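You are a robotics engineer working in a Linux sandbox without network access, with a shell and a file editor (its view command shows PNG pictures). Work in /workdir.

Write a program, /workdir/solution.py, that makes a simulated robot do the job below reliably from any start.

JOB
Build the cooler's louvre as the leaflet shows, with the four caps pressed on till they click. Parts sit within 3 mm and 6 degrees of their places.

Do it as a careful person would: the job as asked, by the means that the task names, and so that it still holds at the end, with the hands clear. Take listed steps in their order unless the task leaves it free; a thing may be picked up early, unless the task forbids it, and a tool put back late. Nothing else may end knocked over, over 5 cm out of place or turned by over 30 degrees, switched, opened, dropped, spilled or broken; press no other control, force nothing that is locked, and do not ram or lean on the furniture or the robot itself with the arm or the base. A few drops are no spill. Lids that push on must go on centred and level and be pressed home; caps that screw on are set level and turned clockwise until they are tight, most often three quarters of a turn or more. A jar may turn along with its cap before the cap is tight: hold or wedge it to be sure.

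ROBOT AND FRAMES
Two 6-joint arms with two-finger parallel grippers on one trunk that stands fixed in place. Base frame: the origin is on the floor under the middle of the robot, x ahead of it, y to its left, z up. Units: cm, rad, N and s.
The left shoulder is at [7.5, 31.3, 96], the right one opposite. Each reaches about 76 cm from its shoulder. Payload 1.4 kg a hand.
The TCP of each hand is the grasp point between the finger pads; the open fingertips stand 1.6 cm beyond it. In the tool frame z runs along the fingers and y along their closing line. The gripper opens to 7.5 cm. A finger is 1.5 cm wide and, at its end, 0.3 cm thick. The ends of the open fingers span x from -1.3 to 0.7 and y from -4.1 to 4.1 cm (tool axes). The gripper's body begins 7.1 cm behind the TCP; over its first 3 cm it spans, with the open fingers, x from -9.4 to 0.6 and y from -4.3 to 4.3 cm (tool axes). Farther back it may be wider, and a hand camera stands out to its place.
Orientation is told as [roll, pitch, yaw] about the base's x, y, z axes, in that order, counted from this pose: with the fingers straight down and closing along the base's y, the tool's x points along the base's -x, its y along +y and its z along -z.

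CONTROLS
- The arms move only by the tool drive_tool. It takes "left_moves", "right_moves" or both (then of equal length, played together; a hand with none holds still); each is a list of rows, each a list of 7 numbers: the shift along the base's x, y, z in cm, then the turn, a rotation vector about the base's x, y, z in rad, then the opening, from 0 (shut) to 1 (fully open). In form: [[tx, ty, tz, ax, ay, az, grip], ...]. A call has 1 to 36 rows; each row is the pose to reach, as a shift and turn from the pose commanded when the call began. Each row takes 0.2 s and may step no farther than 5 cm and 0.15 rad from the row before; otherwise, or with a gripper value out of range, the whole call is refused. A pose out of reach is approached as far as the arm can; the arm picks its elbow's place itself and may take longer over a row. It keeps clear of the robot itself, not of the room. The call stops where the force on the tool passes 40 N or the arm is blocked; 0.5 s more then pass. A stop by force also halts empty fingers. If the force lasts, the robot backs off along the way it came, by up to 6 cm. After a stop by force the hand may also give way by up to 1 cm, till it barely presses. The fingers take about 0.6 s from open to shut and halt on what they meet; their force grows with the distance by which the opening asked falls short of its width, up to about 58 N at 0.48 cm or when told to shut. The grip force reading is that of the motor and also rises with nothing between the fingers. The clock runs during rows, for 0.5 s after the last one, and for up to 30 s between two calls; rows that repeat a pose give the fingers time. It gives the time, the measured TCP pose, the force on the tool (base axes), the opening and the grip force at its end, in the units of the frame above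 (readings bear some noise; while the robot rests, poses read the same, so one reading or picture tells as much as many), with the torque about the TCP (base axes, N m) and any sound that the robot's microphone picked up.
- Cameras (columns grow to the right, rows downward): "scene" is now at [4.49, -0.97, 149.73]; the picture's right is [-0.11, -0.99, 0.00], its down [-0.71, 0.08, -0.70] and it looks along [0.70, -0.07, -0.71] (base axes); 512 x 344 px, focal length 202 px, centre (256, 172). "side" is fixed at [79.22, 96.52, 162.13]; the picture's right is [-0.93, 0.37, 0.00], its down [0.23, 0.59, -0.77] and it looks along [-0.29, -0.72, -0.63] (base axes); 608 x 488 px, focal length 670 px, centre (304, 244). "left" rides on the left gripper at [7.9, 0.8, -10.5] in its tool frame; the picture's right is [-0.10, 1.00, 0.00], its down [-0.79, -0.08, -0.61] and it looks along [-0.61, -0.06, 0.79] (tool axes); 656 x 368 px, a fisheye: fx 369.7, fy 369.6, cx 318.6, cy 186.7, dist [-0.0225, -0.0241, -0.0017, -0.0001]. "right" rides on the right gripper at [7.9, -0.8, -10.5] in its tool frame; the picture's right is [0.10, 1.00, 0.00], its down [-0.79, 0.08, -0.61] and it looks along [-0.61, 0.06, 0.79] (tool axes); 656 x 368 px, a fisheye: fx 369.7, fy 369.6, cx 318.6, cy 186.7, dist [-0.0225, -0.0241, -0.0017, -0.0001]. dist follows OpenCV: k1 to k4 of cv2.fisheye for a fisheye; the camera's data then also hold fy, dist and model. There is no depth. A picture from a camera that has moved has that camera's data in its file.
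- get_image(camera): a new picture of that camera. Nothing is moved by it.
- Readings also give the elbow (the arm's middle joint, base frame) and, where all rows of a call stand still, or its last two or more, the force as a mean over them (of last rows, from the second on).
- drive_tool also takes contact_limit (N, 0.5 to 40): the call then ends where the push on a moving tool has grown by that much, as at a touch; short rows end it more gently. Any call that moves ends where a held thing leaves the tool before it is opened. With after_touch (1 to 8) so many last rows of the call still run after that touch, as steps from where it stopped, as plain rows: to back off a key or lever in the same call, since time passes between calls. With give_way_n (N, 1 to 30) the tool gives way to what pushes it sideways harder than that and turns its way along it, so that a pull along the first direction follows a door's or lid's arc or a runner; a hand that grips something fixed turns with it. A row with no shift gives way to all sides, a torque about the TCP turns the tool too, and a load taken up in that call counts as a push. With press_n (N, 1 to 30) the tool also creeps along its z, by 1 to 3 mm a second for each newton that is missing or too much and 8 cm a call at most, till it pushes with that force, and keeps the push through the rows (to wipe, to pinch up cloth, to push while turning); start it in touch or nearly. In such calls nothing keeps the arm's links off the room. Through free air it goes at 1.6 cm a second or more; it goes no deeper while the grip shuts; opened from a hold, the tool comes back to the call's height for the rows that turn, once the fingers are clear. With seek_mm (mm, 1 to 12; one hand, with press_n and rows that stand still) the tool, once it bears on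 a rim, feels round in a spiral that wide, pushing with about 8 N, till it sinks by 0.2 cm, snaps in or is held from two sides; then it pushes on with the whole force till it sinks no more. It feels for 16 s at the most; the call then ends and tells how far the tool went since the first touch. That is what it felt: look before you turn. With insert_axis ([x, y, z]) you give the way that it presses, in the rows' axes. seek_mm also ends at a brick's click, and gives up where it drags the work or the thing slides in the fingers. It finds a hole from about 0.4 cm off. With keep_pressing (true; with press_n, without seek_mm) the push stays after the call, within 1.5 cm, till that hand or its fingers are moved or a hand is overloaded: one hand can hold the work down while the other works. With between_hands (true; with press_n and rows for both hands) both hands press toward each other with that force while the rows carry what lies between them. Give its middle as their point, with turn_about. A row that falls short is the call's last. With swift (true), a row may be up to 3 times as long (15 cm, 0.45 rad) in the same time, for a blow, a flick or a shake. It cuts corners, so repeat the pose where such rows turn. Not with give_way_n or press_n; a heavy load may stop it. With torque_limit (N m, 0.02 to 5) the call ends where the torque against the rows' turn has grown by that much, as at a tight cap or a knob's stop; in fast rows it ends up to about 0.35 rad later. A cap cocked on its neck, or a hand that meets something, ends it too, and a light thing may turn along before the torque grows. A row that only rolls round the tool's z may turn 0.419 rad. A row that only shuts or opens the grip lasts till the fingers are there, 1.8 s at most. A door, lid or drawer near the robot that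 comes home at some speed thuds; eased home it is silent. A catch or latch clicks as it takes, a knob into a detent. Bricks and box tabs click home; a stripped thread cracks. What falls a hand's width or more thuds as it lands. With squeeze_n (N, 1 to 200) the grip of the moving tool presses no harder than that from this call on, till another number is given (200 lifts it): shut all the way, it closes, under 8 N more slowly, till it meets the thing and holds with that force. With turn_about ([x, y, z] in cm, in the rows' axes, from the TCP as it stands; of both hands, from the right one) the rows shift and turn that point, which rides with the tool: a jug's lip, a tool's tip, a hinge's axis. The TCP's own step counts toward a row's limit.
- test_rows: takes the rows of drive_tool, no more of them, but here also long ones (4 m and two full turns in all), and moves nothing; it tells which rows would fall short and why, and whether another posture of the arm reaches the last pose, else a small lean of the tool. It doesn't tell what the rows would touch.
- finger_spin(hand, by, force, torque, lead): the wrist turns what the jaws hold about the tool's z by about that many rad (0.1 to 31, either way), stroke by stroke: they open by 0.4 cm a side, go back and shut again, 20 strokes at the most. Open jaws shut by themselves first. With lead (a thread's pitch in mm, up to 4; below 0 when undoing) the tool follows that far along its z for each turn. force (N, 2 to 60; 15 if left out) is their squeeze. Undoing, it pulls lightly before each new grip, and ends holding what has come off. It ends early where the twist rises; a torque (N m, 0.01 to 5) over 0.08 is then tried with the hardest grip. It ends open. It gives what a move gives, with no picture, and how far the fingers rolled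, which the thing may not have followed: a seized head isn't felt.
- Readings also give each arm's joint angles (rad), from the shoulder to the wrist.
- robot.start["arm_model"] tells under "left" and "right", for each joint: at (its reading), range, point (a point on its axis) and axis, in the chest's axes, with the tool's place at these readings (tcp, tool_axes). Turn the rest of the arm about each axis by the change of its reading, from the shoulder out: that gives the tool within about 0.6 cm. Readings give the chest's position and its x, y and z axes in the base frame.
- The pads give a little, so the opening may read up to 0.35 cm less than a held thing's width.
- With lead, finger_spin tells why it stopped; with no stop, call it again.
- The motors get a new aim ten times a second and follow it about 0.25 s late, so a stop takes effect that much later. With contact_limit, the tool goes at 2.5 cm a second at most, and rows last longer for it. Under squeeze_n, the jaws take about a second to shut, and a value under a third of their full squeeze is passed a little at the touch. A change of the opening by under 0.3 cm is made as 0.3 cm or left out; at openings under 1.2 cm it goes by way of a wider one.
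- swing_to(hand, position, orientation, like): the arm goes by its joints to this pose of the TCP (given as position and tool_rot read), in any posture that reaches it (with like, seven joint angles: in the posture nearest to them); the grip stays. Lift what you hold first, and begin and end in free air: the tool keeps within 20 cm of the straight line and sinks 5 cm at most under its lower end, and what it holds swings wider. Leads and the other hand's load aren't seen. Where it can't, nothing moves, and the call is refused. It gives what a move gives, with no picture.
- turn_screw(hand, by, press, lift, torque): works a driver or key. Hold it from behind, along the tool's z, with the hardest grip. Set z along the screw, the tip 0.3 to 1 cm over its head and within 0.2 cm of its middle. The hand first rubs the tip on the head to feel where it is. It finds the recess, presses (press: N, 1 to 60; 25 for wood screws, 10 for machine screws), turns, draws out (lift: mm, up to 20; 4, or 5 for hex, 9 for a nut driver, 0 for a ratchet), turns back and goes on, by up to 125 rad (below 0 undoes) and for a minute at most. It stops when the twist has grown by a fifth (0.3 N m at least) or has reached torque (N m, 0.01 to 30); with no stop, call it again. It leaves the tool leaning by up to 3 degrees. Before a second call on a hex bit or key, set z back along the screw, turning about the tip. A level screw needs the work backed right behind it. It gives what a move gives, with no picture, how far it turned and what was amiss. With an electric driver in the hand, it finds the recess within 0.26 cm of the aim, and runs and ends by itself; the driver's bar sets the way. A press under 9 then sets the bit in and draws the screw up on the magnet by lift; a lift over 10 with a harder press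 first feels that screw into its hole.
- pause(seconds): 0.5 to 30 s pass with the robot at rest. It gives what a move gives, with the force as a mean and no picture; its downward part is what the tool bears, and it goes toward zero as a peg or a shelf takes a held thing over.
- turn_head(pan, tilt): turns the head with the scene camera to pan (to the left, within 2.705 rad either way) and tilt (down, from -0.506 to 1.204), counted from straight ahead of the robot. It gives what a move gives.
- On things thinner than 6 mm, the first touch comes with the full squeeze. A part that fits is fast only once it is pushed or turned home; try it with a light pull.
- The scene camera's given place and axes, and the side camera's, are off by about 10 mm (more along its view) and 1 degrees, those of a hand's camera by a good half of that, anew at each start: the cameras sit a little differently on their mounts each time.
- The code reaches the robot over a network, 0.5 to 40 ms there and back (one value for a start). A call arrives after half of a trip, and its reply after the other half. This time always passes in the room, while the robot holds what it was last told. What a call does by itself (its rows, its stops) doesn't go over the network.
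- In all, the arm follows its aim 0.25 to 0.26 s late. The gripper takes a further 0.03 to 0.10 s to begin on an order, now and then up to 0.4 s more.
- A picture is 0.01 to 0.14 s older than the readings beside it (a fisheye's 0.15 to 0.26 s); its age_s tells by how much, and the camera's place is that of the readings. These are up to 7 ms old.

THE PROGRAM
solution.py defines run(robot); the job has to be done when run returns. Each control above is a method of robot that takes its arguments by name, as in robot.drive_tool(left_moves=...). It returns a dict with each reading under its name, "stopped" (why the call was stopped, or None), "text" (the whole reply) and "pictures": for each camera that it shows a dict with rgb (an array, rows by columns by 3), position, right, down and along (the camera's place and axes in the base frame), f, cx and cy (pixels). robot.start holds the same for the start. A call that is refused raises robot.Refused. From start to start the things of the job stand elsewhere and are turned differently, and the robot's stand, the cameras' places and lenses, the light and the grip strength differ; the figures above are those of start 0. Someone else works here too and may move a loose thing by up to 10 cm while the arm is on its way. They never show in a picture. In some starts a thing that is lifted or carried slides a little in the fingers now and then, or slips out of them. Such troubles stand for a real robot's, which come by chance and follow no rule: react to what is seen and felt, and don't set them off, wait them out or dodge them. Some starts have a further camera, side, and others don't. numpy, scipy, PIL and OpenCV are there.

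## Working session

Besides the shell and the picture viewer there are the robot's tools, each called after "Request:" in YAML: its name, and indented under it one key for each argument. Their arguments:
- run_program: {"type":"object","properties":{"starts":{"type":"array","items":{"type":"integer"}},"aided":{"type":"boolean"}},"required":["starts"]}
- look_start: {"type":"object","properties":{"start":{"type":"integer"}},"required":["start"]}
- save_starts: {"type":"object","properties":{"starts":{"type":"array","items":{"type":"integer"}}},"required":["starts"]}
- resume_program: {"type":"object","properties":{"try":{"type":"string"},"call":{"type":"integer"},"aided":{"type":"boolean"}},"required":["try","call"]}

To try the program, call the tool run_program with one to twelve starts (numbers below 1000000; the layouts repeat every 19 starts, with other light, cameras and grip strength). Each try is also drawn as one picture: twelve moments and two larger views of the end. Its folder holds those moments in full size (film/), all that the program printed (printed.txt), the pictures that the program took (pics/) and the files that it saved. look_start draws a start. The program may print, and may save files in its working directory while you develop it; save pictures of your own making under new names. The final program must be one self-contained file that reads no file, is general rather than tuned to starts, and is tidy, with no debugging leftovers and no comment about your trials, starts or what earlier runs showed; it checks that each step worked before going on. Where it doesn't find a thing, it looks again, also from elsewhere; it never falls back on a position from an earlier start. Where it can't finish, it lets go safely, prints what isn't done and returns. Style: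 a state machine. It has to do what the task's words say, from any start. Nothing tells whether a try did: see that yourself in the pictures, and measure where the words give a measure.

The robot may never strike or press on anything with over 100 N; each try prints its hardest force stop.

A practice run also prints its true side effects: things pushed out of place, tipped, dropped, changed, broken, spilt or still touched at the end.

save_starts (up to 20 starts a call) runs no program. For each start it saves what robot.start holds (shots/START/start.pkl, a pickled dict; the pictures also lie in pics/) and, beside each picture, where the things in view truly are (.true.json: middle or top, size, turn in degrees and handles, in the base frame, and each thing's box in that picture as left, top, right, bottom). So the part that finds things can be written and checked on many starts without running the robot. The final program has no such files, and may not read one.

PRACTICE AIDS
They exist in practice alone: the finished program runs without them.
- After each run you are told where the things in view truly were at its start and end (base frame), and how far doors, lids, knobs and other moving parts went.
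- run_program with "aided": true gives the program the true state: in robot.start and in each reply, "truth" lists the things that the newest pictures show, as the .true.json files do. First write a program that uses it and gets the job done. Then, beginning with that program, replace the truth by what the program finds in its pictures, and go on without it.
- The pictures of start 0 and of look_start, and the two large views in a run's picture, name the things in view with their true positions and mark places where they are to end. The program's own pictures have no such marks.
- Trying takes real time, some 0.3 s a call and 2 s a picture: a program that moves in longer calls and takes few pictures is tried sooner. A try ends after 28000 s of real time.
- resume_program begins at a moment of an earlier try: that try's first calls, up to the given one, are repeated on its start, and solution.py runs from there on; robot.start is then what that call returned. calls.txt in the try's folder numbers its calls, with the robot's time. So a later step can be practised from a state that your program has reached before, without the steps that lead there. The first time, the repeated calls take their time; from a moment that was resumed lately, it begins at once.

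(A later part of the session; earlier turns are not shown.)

Request:
run_program:
  starts: [266,267,268,269,270,271]

```text
start 266: the program ran to its end; ended at 1198 s after 529 calls; force stops 0; side effects: none; picture: runs/067_start266/film.png
truly, at the start (base frame, cm): vane middle [46.5, 36.9, 76.0], turned -62.0 degrees; vane middle [47.8, 34.4, 76.0], turned -62.0 degrees; vane middle [49.1, 31.9, 76.0], turned -62.0 degrees; vane middle [50.4, 29.5, 76.0], turned -62.0 degrees; vane middle [51.7, 27.0, 76.0], turned -62.0 degrees; vane middle [53.0, 24.5, 76.0], turned -62.0 degrees; vane middle [54.3, 22.0, 76.0], turned -62.0 degrees; vane middle [55.6, 19.6, 76.0], turned -62.0 degrees; link bar middle [40.4, -37.5, 75.8], turned 104.0 degrees; keeper strip middle [53.1, -31.7, 75.4], turned -98.0 degrees; keeper strip middle [58.5, -32.5, 75.4], turned -98.0 degrees; press cap middle [72.0, -31.8, 74.5], turned -5.0 degrees; press cap middle [44.6, -13.7, 74.5], turned -159.0 degrees; strip rest middle [55.8, -32.1, 74.3], turned -98.0 degrees; vane stand middle [51.1, 28.2, 74.4], turned -62.0 degrees
truly, at the end (base frame, cm): vane middle [55.8, -12.1, 76.8], turned -92.0 degrees; vane middle [55.9, -9.3, 76.8], turned -92.0 degrees; vane middle [56.0, -6.5, 76.8], turned -92.0 degrees; vane middle [56.1, -3.7, 76.8], turned -92.0 degrees; vane middle [56.2, -0.9, 76.8], turned -92.0 degrees; vane middle [56.3, 1.9, 76.8], turned -92.0 degrees; vane middle [56.4, 4.7, 76.8], turned -92.0 degrees; vane middle [56.5, 7.5, 76.8], turned -92.0 degrees; link bar middle [56.2, -2.2, 78.2], turned 88.0 degrees; keeper strip middle [63.6, -2.5, 78.8], turned -92.0 degrees; keeper strip middle [48.6, -2.1, 78.8], turned -92.0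 degrees; press cap middle [63.3, -14.7, 80.1], turned 4.0 degrees; press cap middle [64.2, 9.7, 80.1], turned -173.0 degrees; press cap middle [49.2, 10.2, 80.1], turned 130.0 degrees; press cap middle [48.3, -14.2, 80.1], turned 111.0 degrees; vane stand middle [50.0, 30.0, 74.4], turned -63.0 degrees
The louvre is built.

start 267: the program ran to its end; ended at 1259 s after 562 calls; force stops 0; side effects: none; picture: runs/067_start267/film.png
truly, at the start (base frame, cm): vane middle [45.8, 55.8, 76.9], turned -88.0 degrees; vane middle [45.9, 53.0, 76.9], turned -88.0 degrees; vane middle [46.0, 50.2, 76.9], turned -88.0 degrees; vane middle [46.1, 47.4, 76.9], turned -88.0 degrees; vane middle [46.2, 44.6, 76.9], turned -88.0 degrees; vane middle [46.3, 41.8, 76.9], turned -88.0 degrees; vane middle [46.4, 39.0, 76.9], turned -88.0 degrees; vane middle [46.5, 36.2, 76.9], turned -88.0 degrees; link bar middle [44.0, -16.2, 76.7], turned -107.0 degrees; keeper strip middle [56.6, -23.9, 76.3], turned -76.0 degrees; keeper strip middle [61.9, -22.6, 76.3], turned -76.0 degrees; press cap middle [37.3, -19.5, 75.4], turned -93.0 degrees; press cap middle [74.3, -11.1, 75.4], turned -155.0 degrees; press cap middle [69.4, -29.4, 75.4], turned -170.0 degrees; vane stand middle [46.2, 46.0, 75.4], turned -88.0 degrees; strip rest middle [59.2, -23.2, 75.2], turned -76.0 degrees
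truly, at the end (base frame, cm): vane middle [51.5, 21.3, 77.7], turned -85.0 degrees; vane middle [51.7, 18.5, 77.7], turned -85.0 degrees; vane middle [52.0, 15.7, 77.7], turned -85.0 degrees; vane middle [52.2, 12.9, 77.7], turned -85.0 degrees; vane middle [52.5, 10.1, 77.7], turned -85.0 degrees; vane middle [52.7, 7.3, 77.7], turned -85.0 degrees; vane middle [52.9, 4.6, 77.7], turned -85.0 degrees; vane middle [53.2, 1.8, 77.7], turned -85.0 degrees; link bar middle [52.4, 11.5, 79.1], turned -85.0 degrees; keeper strip middle [44.8, 10.8, 79.7], turned 95.0 degrees; keeper strip middle [59.8, 12.0, 79.7], turned -86.0 degrees; press cap middle [58.9, 24.2, 81.0], turned -29.0 degrees; press cap middle [43.9, 23.0, 81.0], turned -114.0 degrees; press cap middle [60.8, -0.1, 81.0], turned -142.0 degrees; press cap middle [45.9, -1.3, 81.0], turned 90.0 degrees; vane stand middle [46.1, 45.4, 75.4], turned -87.0 degrees
The louvre is built.

start 268: the program ran to its end; ended at 1155 s after 526 calls; force stops 0; side effects: none; picture: runs/067_start268/film.png
truly, at the start (base frame, cm): vane middle [55.1, 33.2, 75.7], turned -82.0 degrees; vane middle [55.5, 30.5, 75.7], turned -82.0 degrees; vane middle [55.9, 27.7, 75.7], turned -82.0 degrees; vane middle [56.3, 24.9, 75.7], turned -82.0 degrees; vane middle [56.7, 22.1, 75.7], turned -82.0 degrees; vane middle [57.1, 19.4, 75.7], turned -82.0 degrees; vane middle [57.5, 16.6, 75.7], turned -82.0 degrees; vane middle [57.9, 13.8, 75.7], turned -82.0 degrees; link bar middle [44.1, -29.8, 75.5], turned -96.0 degrees; keeper strip middle [54.7, -40.9, 75.1], turned -90.0 degrees; keeper strip middle [60.1, -40.9, 75.1], turned -90.0 degrees; press cap middle [74.2, -23.7, 74.2], turned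 -151.0 degrees; press cap middle [49.4, -31.0, 74.2], turned -56.0 degrees; press cap middle [69.7, -19.2, 74.2], turned 19.0 degrees; strip rest middle [57.4, -40.9, 74.0], turned -90.0 degrees
truly, at the end (base frame, cm): vane middle [55.7, -15.3, 76.5], turned -95.0 degrees; vane middle [55.9, -12.5, 76.5], turned -95.0 degrees; vane middle [56.2, -9.7, 76.5], turned -95.0 degrees; vane middle [56.4, -6.9, 76.5], turned -95.0 degrees; vane middle [56.6, -4.1, 76.5], turned -95.0 degrees; vane middle [56.8, -1.3, 76.5], turned -95.0 degrees; vane middle [57.1, 1.4, 76.5], turned -95.0 degrees; vane middle [57.3, 4.2, 76.5], turned -95.0 degrees; link bar middle [56.5, -5.5, 77.9], turned -95.0 degrees; keeper strip middle [49.0, -4.8, 78.5], turned 85.0 degrees; keeper strip middle [63.9, -6.1, 78.5], turned -95.0 degrees; press cap middle [50.1, 7.3, 79.8], turned -85.0 degrees; press cap middle [48.1, -17.0, 79.8], turned -67.0 degrees; press cap middle [63.0, -18.3, 79.8], turned -50.0 degrees; press cap middle [65.0, 6.1, 79.8], turned 70.0 degrees; strip rest middle [57.4, -40.9, 74.0], turned -90.0 degrees
The louvre is built.

start 269: the program ran to its end; ended at 1241 s after 566 calls; force stops 0; side effects: none; picture: runs/067_start269/film.png
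truly, at the start (base frame, cm): vane middle [58.4, 26.7, 76.4], turned -127.0 degrees; vane middle [56.8, 24.4, 76.4], turned -127.0 degrees; vane middle [55.1, 22.2, 76.4], turned -127.0 degrees; vane middle [53.4, 19.9, 76.4], turned -127.0 degrees; vane middle [51.8, 17.7, 76.4], turned -127.0 degrees; vane middle [50.1, 15.4, 76.4], turned -127.0 degrees; vane middle [48.4, 13.2, 76.4], turned -127.0 degrees; vane middle [46.8, 10.9, 76.4], turned -127.0 degrees; link bar middle [40.6, -56.8, 76.2], turned 70.0 degrees; keeper strip middle [51.1, -47.7, 75.8], turned -104.0 degrees; keeper strip middle [56.3, -49.0, 75.8], turned -104.0 degrees; press cap middle [45.7, -36.4, 74.9], turned -20.0 degrees; press cap middle [40.4, -13.2, 74.9], turned 58.0 degrees; press cap middle [36.2, -43.5, 74.9], turned -163.0 degrees; press cap middle [64.0, -39.2, 74.9], turned 88.0 degrees; strip rest middle [53.7, -48.4, 74.7], turned -104.0 degrees
truly, at the end (base frame, cm): vane middle [56.1, -6.7, 77.1], turned -97.0 degrees; vane middle [55.8, -9.5, 77.1], turned -97.0 degrees; vane middle [55.4, -12.2, 77.1], turned -97.0 degrees; vane middle [55.1, -15.0, 77.1], turned -97.0 degrees; vane middle [54.7, -17.8, 77.1], turned -97.0 degrees; vane middle [54.4, -20.6, 77.1], turned -97.0 degrees; vane middle [54.1, -23.4, 77.1], turned -97.0 degrees; vane middle [53.7, -26.1, 77.1], turned -97.0 degrees; link bar middle [54.9, -16.4, 78.5], turned 83.0 degrees; keeper strip middle [47.4, -15.5, 79.2], turned 83.0 degrees; keeper strip middle [62.3, -17.4, 79.2], turned -97.0 degrees; press cap middle [61.0, -29.5, 80.5], turned -12.0 degrees; press cap middle [48.9, -3.5, 80.5], turned 52.0 degrees; press cap middle [63.8, -5.2, 80.5], turned -124.0 degrees; press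 cap middle [46.1, -27.7, 80.5], turned 92.0 degrees; strip rest middle [53.7, -48.4, 74.7], turned -104.0 degrees
The louvre is built.

start 270: the program ran to its end; ended at 1108 s after 483 calls; force stops 0; side effects: none; picture: runs/067_start270/film.png
truly, at the start (base frame, cm): vane middle [54.0, 42.9, 76.4], turned -96.0 degrees; vane middle [53.7, 40.1, 76.4], turned -96.0 degrees; vane middle [53.4, 37.3, 76.4], turned -96.0 degrees; vane middle [53.1, 34.6, 76.4], turned -96.0 degrees; vane middle [52.8, 31.8, 76.4], turned -96.0 degrees; vane middle [52.5, 29.0, 76.4], turned -96.0 degrees; vane middle [52.2, 26.2, 76.4], turned -96.0 degrees; vane middle [51.9, 23.4, 76.4], turned -96.0 degrees; link bar middle [38.7, -22.0, 76.2], turned 67.0 degrees; keeper strip middle [47.8, -30.5, 75.8], turned -86.0 degrees; keeper strip middle [53.2, -30.1, 75.8], turned -86.0 degrees; press cap middle [66.8, 0.3, 74.9], turned 141.0 degrees; press cap middle [54.7, -13.0, 74.9], turned 155.0 degrees; press cap middle [37.7, -8.9, 74.9], turned 115.0 degrees; press cap middle [62.6, -30.5, 74.9], turned 71.0 degrees; strip rest middle [50.5, -30.3, 74.7], turned -86.0 degrees
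truly, at the end (base frame, cm): vane middle [54.0, 13.6, 77.2], turned -92.0 degrees; vane middle [53.8, 10.8, 77.2], turned -93.0 degrees; vane middle [53.7, 8.1, 77.2], turned -93.0 degrees; vane middle [53.6, 5.3, 77.2], turned -93.0 degrees; vane middle [53.5, 2.5, 77.2], turned -93.0 degrees; vane middle [53.4, -0.3, 77.2], turned -93.0 degrees; vane middle [53.3, -3.1, 77.2], turned -92.0 degrees; vane middle [53.1, -5.9, 77.2], turned -92.0 degrees; link bar middle [53.5, 3.8, 78.6], turned 87.0 degrees; keeper strip middle [46.1, 4.3, 79.2], turned 87.0 degrees; keeper strip middle [61.0, 3.6, 79.2], turned -93.0 degrees; press cap middle [61.6, 15.7, 80.5], turned 145.0 degrees; press cap middle [45.6, -8.0, 80.5], turned 103.0 degrees; press cap middle [46.7, 16.4, 80.5], turned 153.0 degrees; press cap middle [60.5, -8.7, 80.5], turned 87.0 degrees; strip rest middle [50.5, -30.3, 74.7], turned -86.0 degrees
The louvre is built.

start 271: the program ran to its end; ended at 1298 s after 527 calls; force stops 0; side effects: none; picture: runs/067_start271/film.png
truly, at the start (base frame, cm): vane middle [27.6, 31.3, 75.4], turned -47.0 degrees; vane middle [29.5, 29.2, 75.4], turned -47.0 degrees; vane middle [31.5, 27.2, 75.4], turned -47.0 degrees; vane middle [33.4, 25.2, 75.4], turned -47.0 degrees; vane middle [35.3, 23.1, 75.4], turned -47.0 degrees; vane middle [37.2, 21.1, 75.4], turned -47.0 degrees; vane middle [39.2, 19.1, 75.4], turned -47.0 degrees; vane middle [41.1, 17.0, 75.4], turned -47.0 degrees; link bar middle [58.7, -39.9, 75.2], turned -47.0 degrees; keeper strip middle [64.9, -30.6, 74.8], turned -47.0 degrees; keeper strip middle [68.8, -27.0, 74.8], turned -47.0 degrees; press cap middle [60.2, -47.8, 73.9], turned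 130.0 degrees; press cap middle [74.8, -25.1, 73.9], turned -94.0 degrees; press cap middle [53.2, -40.4, 73.9], turned 78.0 degrees; press cap middle [39.9, -27.1, 73.9], turned -2.0 degrees; vane stand middle [34.4, 24.2, 73.8], turned -47.0 degrees
truly, at the end (base frame, cm): vane middle [39.7, 1.3, 76.2], turned -51.0 degrees; vane middle [41.5, -0.8, 76.2], turned -51.0 degrees; vane middle [43.2, -3.0, 76.2], turned -51.0 degrees; vane middle [45.0, -5.2, 76.2], turned -51.0 degrees; vane middle [46.8, -7.4, 76.2], turned -51.0 degrees; vane middle [48.5, -9.5, 76.2], turned -51.0 degrees; vane middle [50.3, -11.7, 76.2], turned -51.0 degrees; vane middle [52.1, -13.9, 76.2], turned -51.0 degrees; link bar middle [45.9, -6.2, 77.6], turned -51.0 degrees; keeper strip middle [51.7, -1.5, 78.2], turned -51.0 degrees; keeper strip middle [40.1, -10.9, 78.2], turned -51.0 degrees; press cap middle [59.4, -11.0, 79.5], turned 179.0 degrees; press cap middle [44.1, 8.0, 79.5], turned -115.0 degrees; press cap middle [32.4, -1.5, 79.5], turned 132.0 degrees; press cap middle [47.8, -20.4, 79.5], turned 21.0 degrees; vane stand middle [34.3, 24.1, 73.8], turned -46.0 degrees
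The louvre is built.
```

Request:
run_program:
  starts: [272,273,274,275,276,277]

```text
start 272: the program ran to its end; ended at 1479 s after 642 calls; force stops 0; side effects: none; picture: runs/068_start272/film.png
truly, at the start (base frame, cm): vane middle [54.4, 38.4, 76.0], turned -89.0 degrees; vane middle [54.5, 35.6, 76.0], turned -89.0 degrees; vane middle [54.5, 32.8, 76.0], turned -89.0 degrees; vane middle [54.6, 30.0, 76.0], turned -89.0 degrees; vane middle [54.6, 27.2, 76.0], turned -89.0 degrees; vane middle [54.7, 24.4, 76.0], turned -89.0 degrees; vane middle [54.7, 21.6, 76.0], turned -89.0 degrees; vane middle [54.8, 18.8, 76.0], turned -89.0 degrees; link bar middle [43.3, -45.7, 75.8], turned -96.0 degrees; keeper strip middle [56.5, -38.1, 75.4], turned -74.0 degrees; keeper strip middle [61.7, -36.6, 75.4], turned -74.0 degrees; press cap middle [78.2, -32.8, 74.5], turned -69.0 degrees; press cap middle [45.0, -24.0, 74.5], turned 11.0 degrees; press cap middle [68.2, -52.6, 74.5], turned 122.0 degrees; vane stand middle [54.6, 28.6, 74.5], turned -89.0 degrees; strip rest middle [59.1, -37.4, 74.3], turned -74.0 degrees
truly, at the end (base frame, cm): vane middle [55.6, 0.6, 76.8], turned -87.0 degrees; vane middle [55.9, -5.0, 76.8], turned -87.0 degrees; vane middle [56.2, -10.6, 76.8], turned -87.0 degrees; vane middle [56.4, -13.4, 76.8], turned -87.0 degrees; vane middle [56.1, -7.8, 76.8], turned -87.0 degrees; vane middle [55.8, -2.2, 76.8], turned -87.0 degrees; vane middle [55.5, 3.3, 76.8], turned -87.0 degrees; vane middle [55.4, 6.1, 76.8], turned -87.0 degrees; link bar middle [55.9, -3.7, 78.2], turned -87.0 degrees; keeper strip middle [63.4, -3.2, 78.8], turned -87.0 degrees; keeper strip middle [48.4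, -4.1, 78.8], turned 93.0 degrees; press cap middle [64.0, -15.4, 80.1], turned 141.0 degrees; press cap middle [47.8, 8.2, 80.1], turned -7.0 degrees; press cap middle [62.8, 8.9, 80.1], turned 49.0 degrees; press cap middle [49.1, -16.2, 80.1], turned 157.0 degrees; vane stand middle [54.6, 28.7, 74.5], turned -89.0 degrees
The louvre is built.

start 273: the program ran to its end; ended at 1486 s after 645 calls; force stops 0; side effects: none; picture: runs/068_start273/film.png
truly, at the start (base frame, cm): vane middle [56.8, 39.5, 77.3], turned -98.0 degrees; vane middle [56.4, 36.7, 77.3], turned -98.0 degrees; vane middle [56.0, 34.0, 77.3], turned -98.0 degrees; vane middle [55.6, 31.2, 77.3], turned -98.0 degrees; vane middle [55.2, 28.4, 77.3], turned -98.0 degrees; vane middle [54.8, 25.6, 77.3], turned -98.0 degrees; vane middle [54.4, 22.9, 77.3], turned -98.0 degrees; vane middle [54.0, 20.1, 77.3], turned -98.0 degrees; link bar middle [41.2, -32.6, 77.1], turned -97.0 degrees; keeper strip middle [49.8, -36.6, 76.7], turned -71.0 degrees; keeper strip middle [54.9, -34.8, 76.7], turned -71.0 degrees; press cap middle [68.9, -35.5, 75.8], turned -121.0 degrees; press cap middle [68.0, -13.5, 75.8], turned 174.0 degrees; press cap middle [61.3, -51.8, 75.8], turned 52.0 degrees; press cap middle [78.4, -43.4, 75.8], turned -166.0 degrees; strip rest middle [52.3, -35.7, 75.6], turned -71.0 degrees
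truly, at the end (base frame, cm): vane middle [57.7, 7.0, 78.0], turned -92.0 degrees; vane middle [57.7, 4.2, 78.0], turned -92.0 degrees; vane middle [57.6, 1.4, 78.0], turned -92.0 degrees; vane middle [57.5, -1.4, 78.0], turned -92.0 degrees; vane middle [57.4, -4.2, 78.0], turned -92.0 degrees; vane middle [57.2, -9.8, 78.0], turned -92.0 degrees; vane middle [57.1, -12.6, 78.0], turned -92.0 degrees; vane middle [57.3, -7.0, 78.0], turned -92.0 degrees; link bar middle [57.5, -2.8, 79.4], turned -92.0 degrees; keeper strip middle [64.8, -2.9, 80.1], turned -92.0 degrees; keeper strip middle [49.8, -2.6, 80.1], turned 88.0 degrees; press cap middle [65.2, 9.2, 81.4], turned -50.0 degrees; press cap middle [49.5, -14.7, 81.4], turned 161.0 degrees; press cap middle [50.2, 9.7, 81.4], turned 118.0 degrees; press cap middle [64.5, -15.2, 81.4], turned -145.0 degrees; strip rest middle [52.3, -35.7, 75.6], turned -71.0 degrees
The louvre is built.

start 274: the program ran to its end; ended at 1130 s after 511 calls; force stops 0; side effects: none; picture: runs/068_start274/film.png
truly, at the start (base frame, cm): vane middle [58.2, 46.3, 77.1], turned -104.0 degrees; vane middle [57.6, 43.6, 77.1], turned -104.0 degrees; vane middle [56.9, 40.9, 77.1], turned -104.0 degrees; vane middle [56.2, 38.1, 77.1], turned -104.0 degrees; vane middle [55.5, 35.4, 77.1], turned -104.0 degrees; vane middle [54.8, 32.7, 77.1], turned -104.0 degrees; vane middle [54.2, 30.0, 77.1], turned -104.0 degrees; vane middle [53.5, 27.3, 77.1], turned -104.0 degrees; link bar middle [44.8, -27.0, 76.9], turned 116.0 degrees; keeper strip middle [52.6, -23.7, 76.5], turned -82.0 degrees; keeper strip middle [57.9, -23.0, 76.5], turned -82.0 degrees; press cap middle [68.1, -27.1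, 75.6], turned -3.0 degrees; press cap middle [40.7, -14.1, 75.6], turned -78.0 degrees; press cap middle [72.5, -19.5, 75.6], turned -79.0 degrees; strip rest middle [55.2, -23.4, 75.4], turned -82.0 degrees; vane stand middle [55.9, 36.8, 75.6], turned -104.0 degrees
truly, at the end (base frame, cm): vane middle [51.6, 15.9, 77.9], turned -84.0 degrees; vane middle [51.9, 13.2, 77.9], turned -84.0 degrees; vane middle [52.2, 10.4, 77.9], turned -84.0 degrees; vane middle [52.5, 7.6, 77.9], turned -84.0 degrees; vane middle [52.8, 4.8, 77.9], turned -84.0 degrees; vane middle [53.1, 2.0, 77.9], turned -84.0 degrees; vane middle [53.4, -0.7, 77.9], turned -84.0 degrees; vane middle [53.7, -3.5, 77.9], turned -84.0 degrees; link bar middle [52.7, 6.3, 79.3], turned 96.0 degrees; keeper strip middle [60.1, 7.1, 79.9], turned -84.0 degrees; keeper strip middle [45.1, 5.4, 79.9], turned -84.0 degrees; press cap middle [43.9, 17.6, 81.3], turned 45.0 degrees; press cap middle [58.8, 19.2, 81.3], turned -34.0 degrees; press cap middle [46.5, -6.7, 81.3], turned -61.0 degrees; press cap middle [61.4, -5.1, 81.3], turned -37.0 degrees; vane stand middle [55.8, 36.5, 75.6], turned -103.0 degrees
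The louvre is built.

start 275: the program ran to its end; ended at 1461 s after 617 calls; force stops 0; side effects: none; picture: runs/068_start275/film.png
truly, at the start (base frame, cm): vane middle [51.6, 50.7, 75.8], turned -89.0 degrees; vane middle [51.7, 47.9, 75.8], turned -89.0 degrees; vane middle [51.7, 45.1, 75.8], turned -89.0 degrees; vane middle [51.8, 42.3, 75.8], turned -89.0 degrees; vane middle [51.8, 39.5, 75.8], turned -89.0 degrees; vane middle [51.8, 36.7, 75.8], turned -89.0 degrees; vane middle [51.9, 33.9, 75.8], turned -89.0 degrees; vane middle [51.9, 31.1, 75.8], turned -89.0 degrees; link bar middle [40.3, -22.4, 75.6], turned -76.0 degrees; keeper strip middle [51.0, -27.3, 75.2], turned -86.0 degrees; keeper strip middle [56.3, -26.9, 75.2], turned -86.0 degrees; press cap middle [42.0, 6.9, 74.3], turned 93.0 degrees; press cap middle [66.0, -38.3, 74.3], turned -68.0 degrees; press cap middle [65.5, -23.7, 74.3], turned -140.0 degrees; press cap middle [40.2, -37.7, 74.3], turned -91.0 degrees; strip rest middle [53.6, -27.1, 74.1], turned -86.0 degrees
truly, at the end (base frame, cm): vane middle [53.6, 15.9, 76.5], turned -92.0 degrees; vane middle [53.5, 13.1, 76.5], turned -92.0 degrees; vane middle [53.4, 10.3, 76.5], turned -92.0 degrees; vane middle [53.3, 7.5, 76.5], turned -92.0 degrees; vane middle [53.2, 4.7, 76.5], turned -92.0 degrees; vane middle [53.1, 1.9, 76.5], turned -92.0 degrees; vane middle [52.8, -3.7, 76.5], turned -92.0 degrees; vane middle [52.9, -0.9, 76.5], turned -92.0 degrees; link bar middle [53.3, 6.1, 77.9], turned -92.0 degrees; keeper strip middle [45.7, 6.4, 78.6], turned 88.0 degrees; keeper strip middle [60.8, 5.8, 78.6], turned -92.0 degrees; press cap middle [61.3, 18.0, 79.9], turned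 94.0 degrees; press cap middle [45.3, -5.8, 79.9], turned -30.0 degrees; press cap middle [46.3, 18.6, 79.9], turned -89.0 degrees; press cap middle [60.3, -6.4, 79.9], turned -58.0 degrees; vane stand middle [51.8, 40.5, 74.2], turned -89.0 degrees
A step failed: the vane slipped out of the fingers.
The louvre is built.

start 276: the program ran to its end; ended at 1342 s after 582 calls; force stops 0; side effects: none; picture: runs/068_start276/film.png
truly, at the start (base frame, cm): vane middle [48.6, 33.1, 76.7], turned -66.0 degrees; vane middle [49.7, 30.6, 76.7], turned -66.0 degrees; vane middle [50.8, 28.0, 76.7], turned -66.0 degrees; vane middle [52.0, 25.4, 76.7], turned -66.0 degrees; vane middle [53.1, 22.9, 76.7], turned -66.0 degrees; vane middle [54.2, 20.3, 76.7], turned -66.0 degrees; vane middle [55.3, 17.7, 76.7], turned -66.0 degrees; vane middle [56.4, 15.2, 76.7], turned -66.0 degrees; link bar middle [44.5, -33.0, 76.5], turned -82.0 degrees; keeper strip middle [62.9, -40.0, 76.1], turned -99.0 degrees; keeper strip middle [68.2, -40.9, 76.1], turned -99.0 degrees; press cap middle [39.4, -28.1, 75.2], turned 94.0 degrees; press cap middle [56.3, -36.5, 75.2], turned 146.0 degrees; press cap middle [45.2, -51.0, 75.2], turned -179.0 degrees; vane stand middle [52.5, 24.1, 75.1], turned -66.0 degrees
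truly, at the end (base frame, cm): vane middle [57.9, -8.6, 77.5], turned -92.0 degrees; vane middle [58.0, -5.9, 77.5], turned -92.0 degrees; vane middle [58.1, -3.1, 77.5], turned -92.0 degrees; vane middle [58.2, -0.3, 77.5], turned -92.0 degrees; vane middle [58.3, 2.6, 77.5], turned -92.0 degrees; vane middle [57.8, -11.4, 77.5], turned -92.0 degrees; vane middle [57.7, -14.2, 77.5], turned -92.0 degrees; vane middle [57.6, -17.0, 77.5], turned -92.0 degrees; link bar middle [58.0, -7.2, 78.9], turned -92.0 degrees; keeper strip middle [65.5, -7.4, 79.5], turned -92.0 degrees; keeper strip middle [50.4, -7.1, 79.5], turned -92.0 degrees; press cap middle [65.9, 4.7, 80.8], turned 152.0 degrees; press cap middle [50.1, -19.2, 80.8], turned 107.0 degrees; press cap middle [50.9, 5.2, 80.8], turned -172.0 degrees; press cap middle [65.1, -19.7, 80.8], turned -137.0 degrees; vane stand middle [52.5, 24.0, 75.1], turned -66.0 degrees
The louvre is built.

start 277: the program ran to its end; ended at 1366 s after 610 calls; force stops 0; side effects: none; picture: runs/068_start277/film.png
truly, at the start (base frame, cm): vane middle [50.5, 43.1, 76.0], turned -84.0 degrees; vane middle [50.8, 40.3, 76.0], turned -84.0 degrees; vane middle [51.1, 37.6, 76.0], turned -84.0 degrees; vane middle [51.4, 34.8, 76.0], turned -84.0 degrees; vane middle [51.7, 32.0, 76.0], turned -84.0 degrees; vane middle [52.0, 29.2, 76.0], turned -84.0 degrees; vane middle [52.3, 26.4, 76.0], turned -84.0 degrees; vane middle [52.6, 23.6, 76.0], turned -84.0 degrees; link bar middle [46.2, -25.8, 75.8], turned 99.0 degrees; keeper strip middle [56.2, -34.1, 75.4], turned -85.0 degrees; keeper strip middle [61.6, -33.6, 75.4], turned -85.0 degrees; press cap middle [42.7, 3.4, 74.5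], turned 2.0 degrees; press cap middle [69.8, -31.1, 74.5], turned -112.0 degrees; press cap middle [72.4, -5.1, 74.5], turned -78.0 degrees; strip rest middle [58.9, -33.9, 74.3], turned -85.0 degrees; vane stand middle [51.5, 33.4, 74.4], turned -84.0 degrees
truly, at the end (base frame, cm): vane middle [55.3, 8.7, 76.8], turned -84.0 degrees; vane middle [55.9, 3.1, 76.8], turned -84.0 degrees; vane middle [56.7, -5.2, 76.8], turned -84.0 degrees; vane middle [57.0, -8.0, 76.8], turned -84.0 degrees; vane middle [56.4, -2.4, 76.8], turned -84.0 degrees; vane middle [56.2, 0.3, 76.8], turned -84.0 degrees; vane middle [55.6, 5.9, 76.8], turned -84.0 degrees; vane middle [55.1, 11.5, 76.8], turned -84.0 degrees; link bar middle [56.0, 1.7, 78.2], turned 96.0 degrees; keeper strip middle [63.4, 2.4, 78.8], turned 96.0 degrees; keeper strip middle [48.5, 1.0, 78.8], turned -84.0 degrees; press cap middle [62.3, 14.7, 80.1], turned 29.0 degrees; press cap middle [47.3, 13.2, 80.1], turned -16.0 degrees; press cap middle [64.7, -9.6, 80.1], turned -100.0 degrees; press cap middle [49.8, -11.1, 80.1], turned -74.0 degrees; vane stand middle [51.5, 33.4, 74.4], turned -84.0 degrees
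The louvre is built.
```

View /workdir/runs/068_start275/film.png

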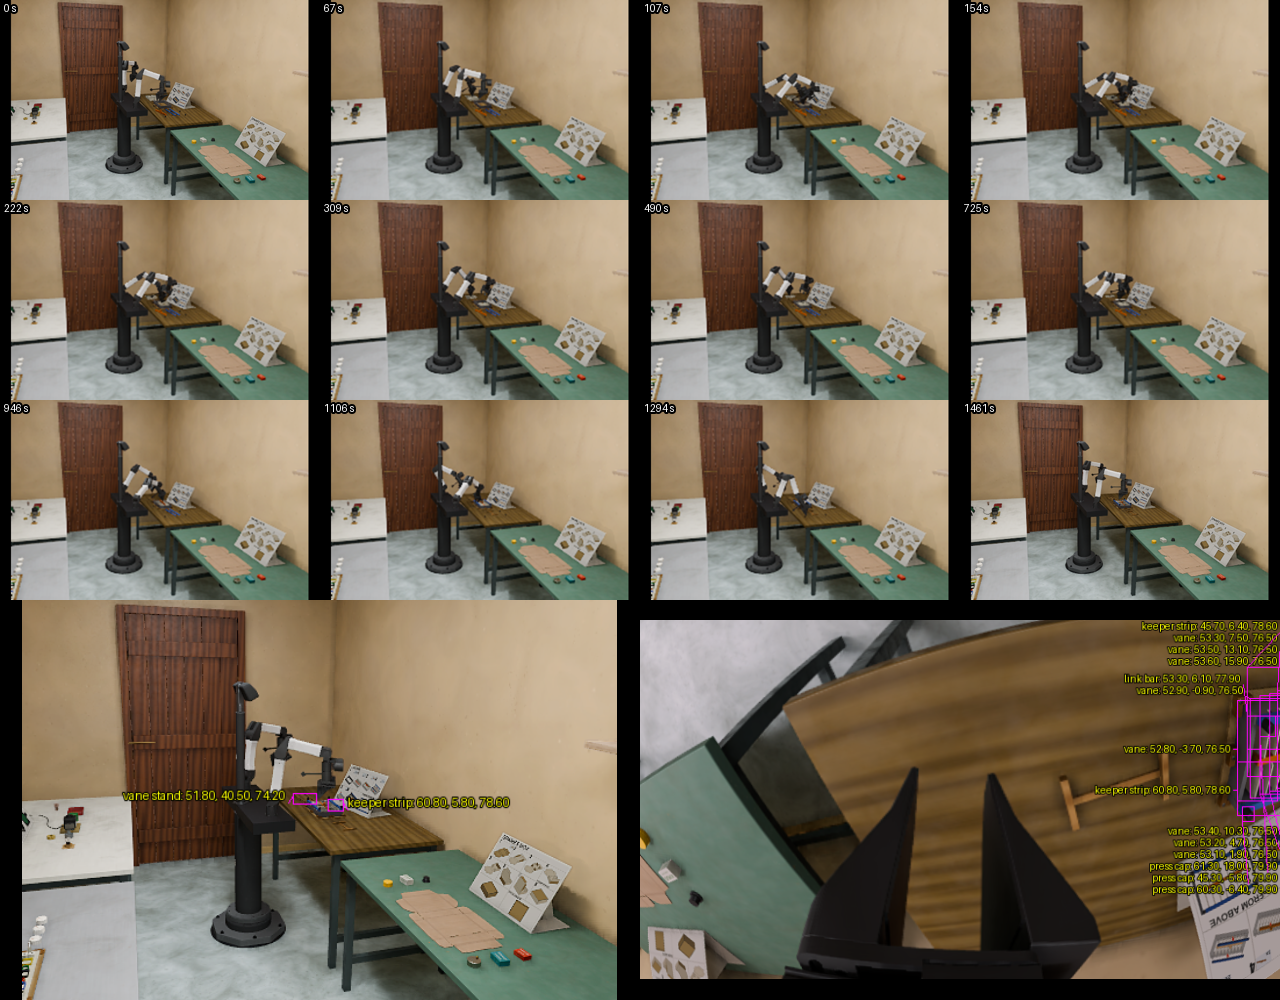

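```bash
cd /workdir; cmp solution.py runs/068_start277/solution.py && cmp solution.py keep/sol_final4.py && echo "tested file in place"; grep -cE "note\(|#D|open\(|pickle|imwrite" solution.py; wc -l solution.py
```

```text
tested file in place
0
2724 solution.py
```

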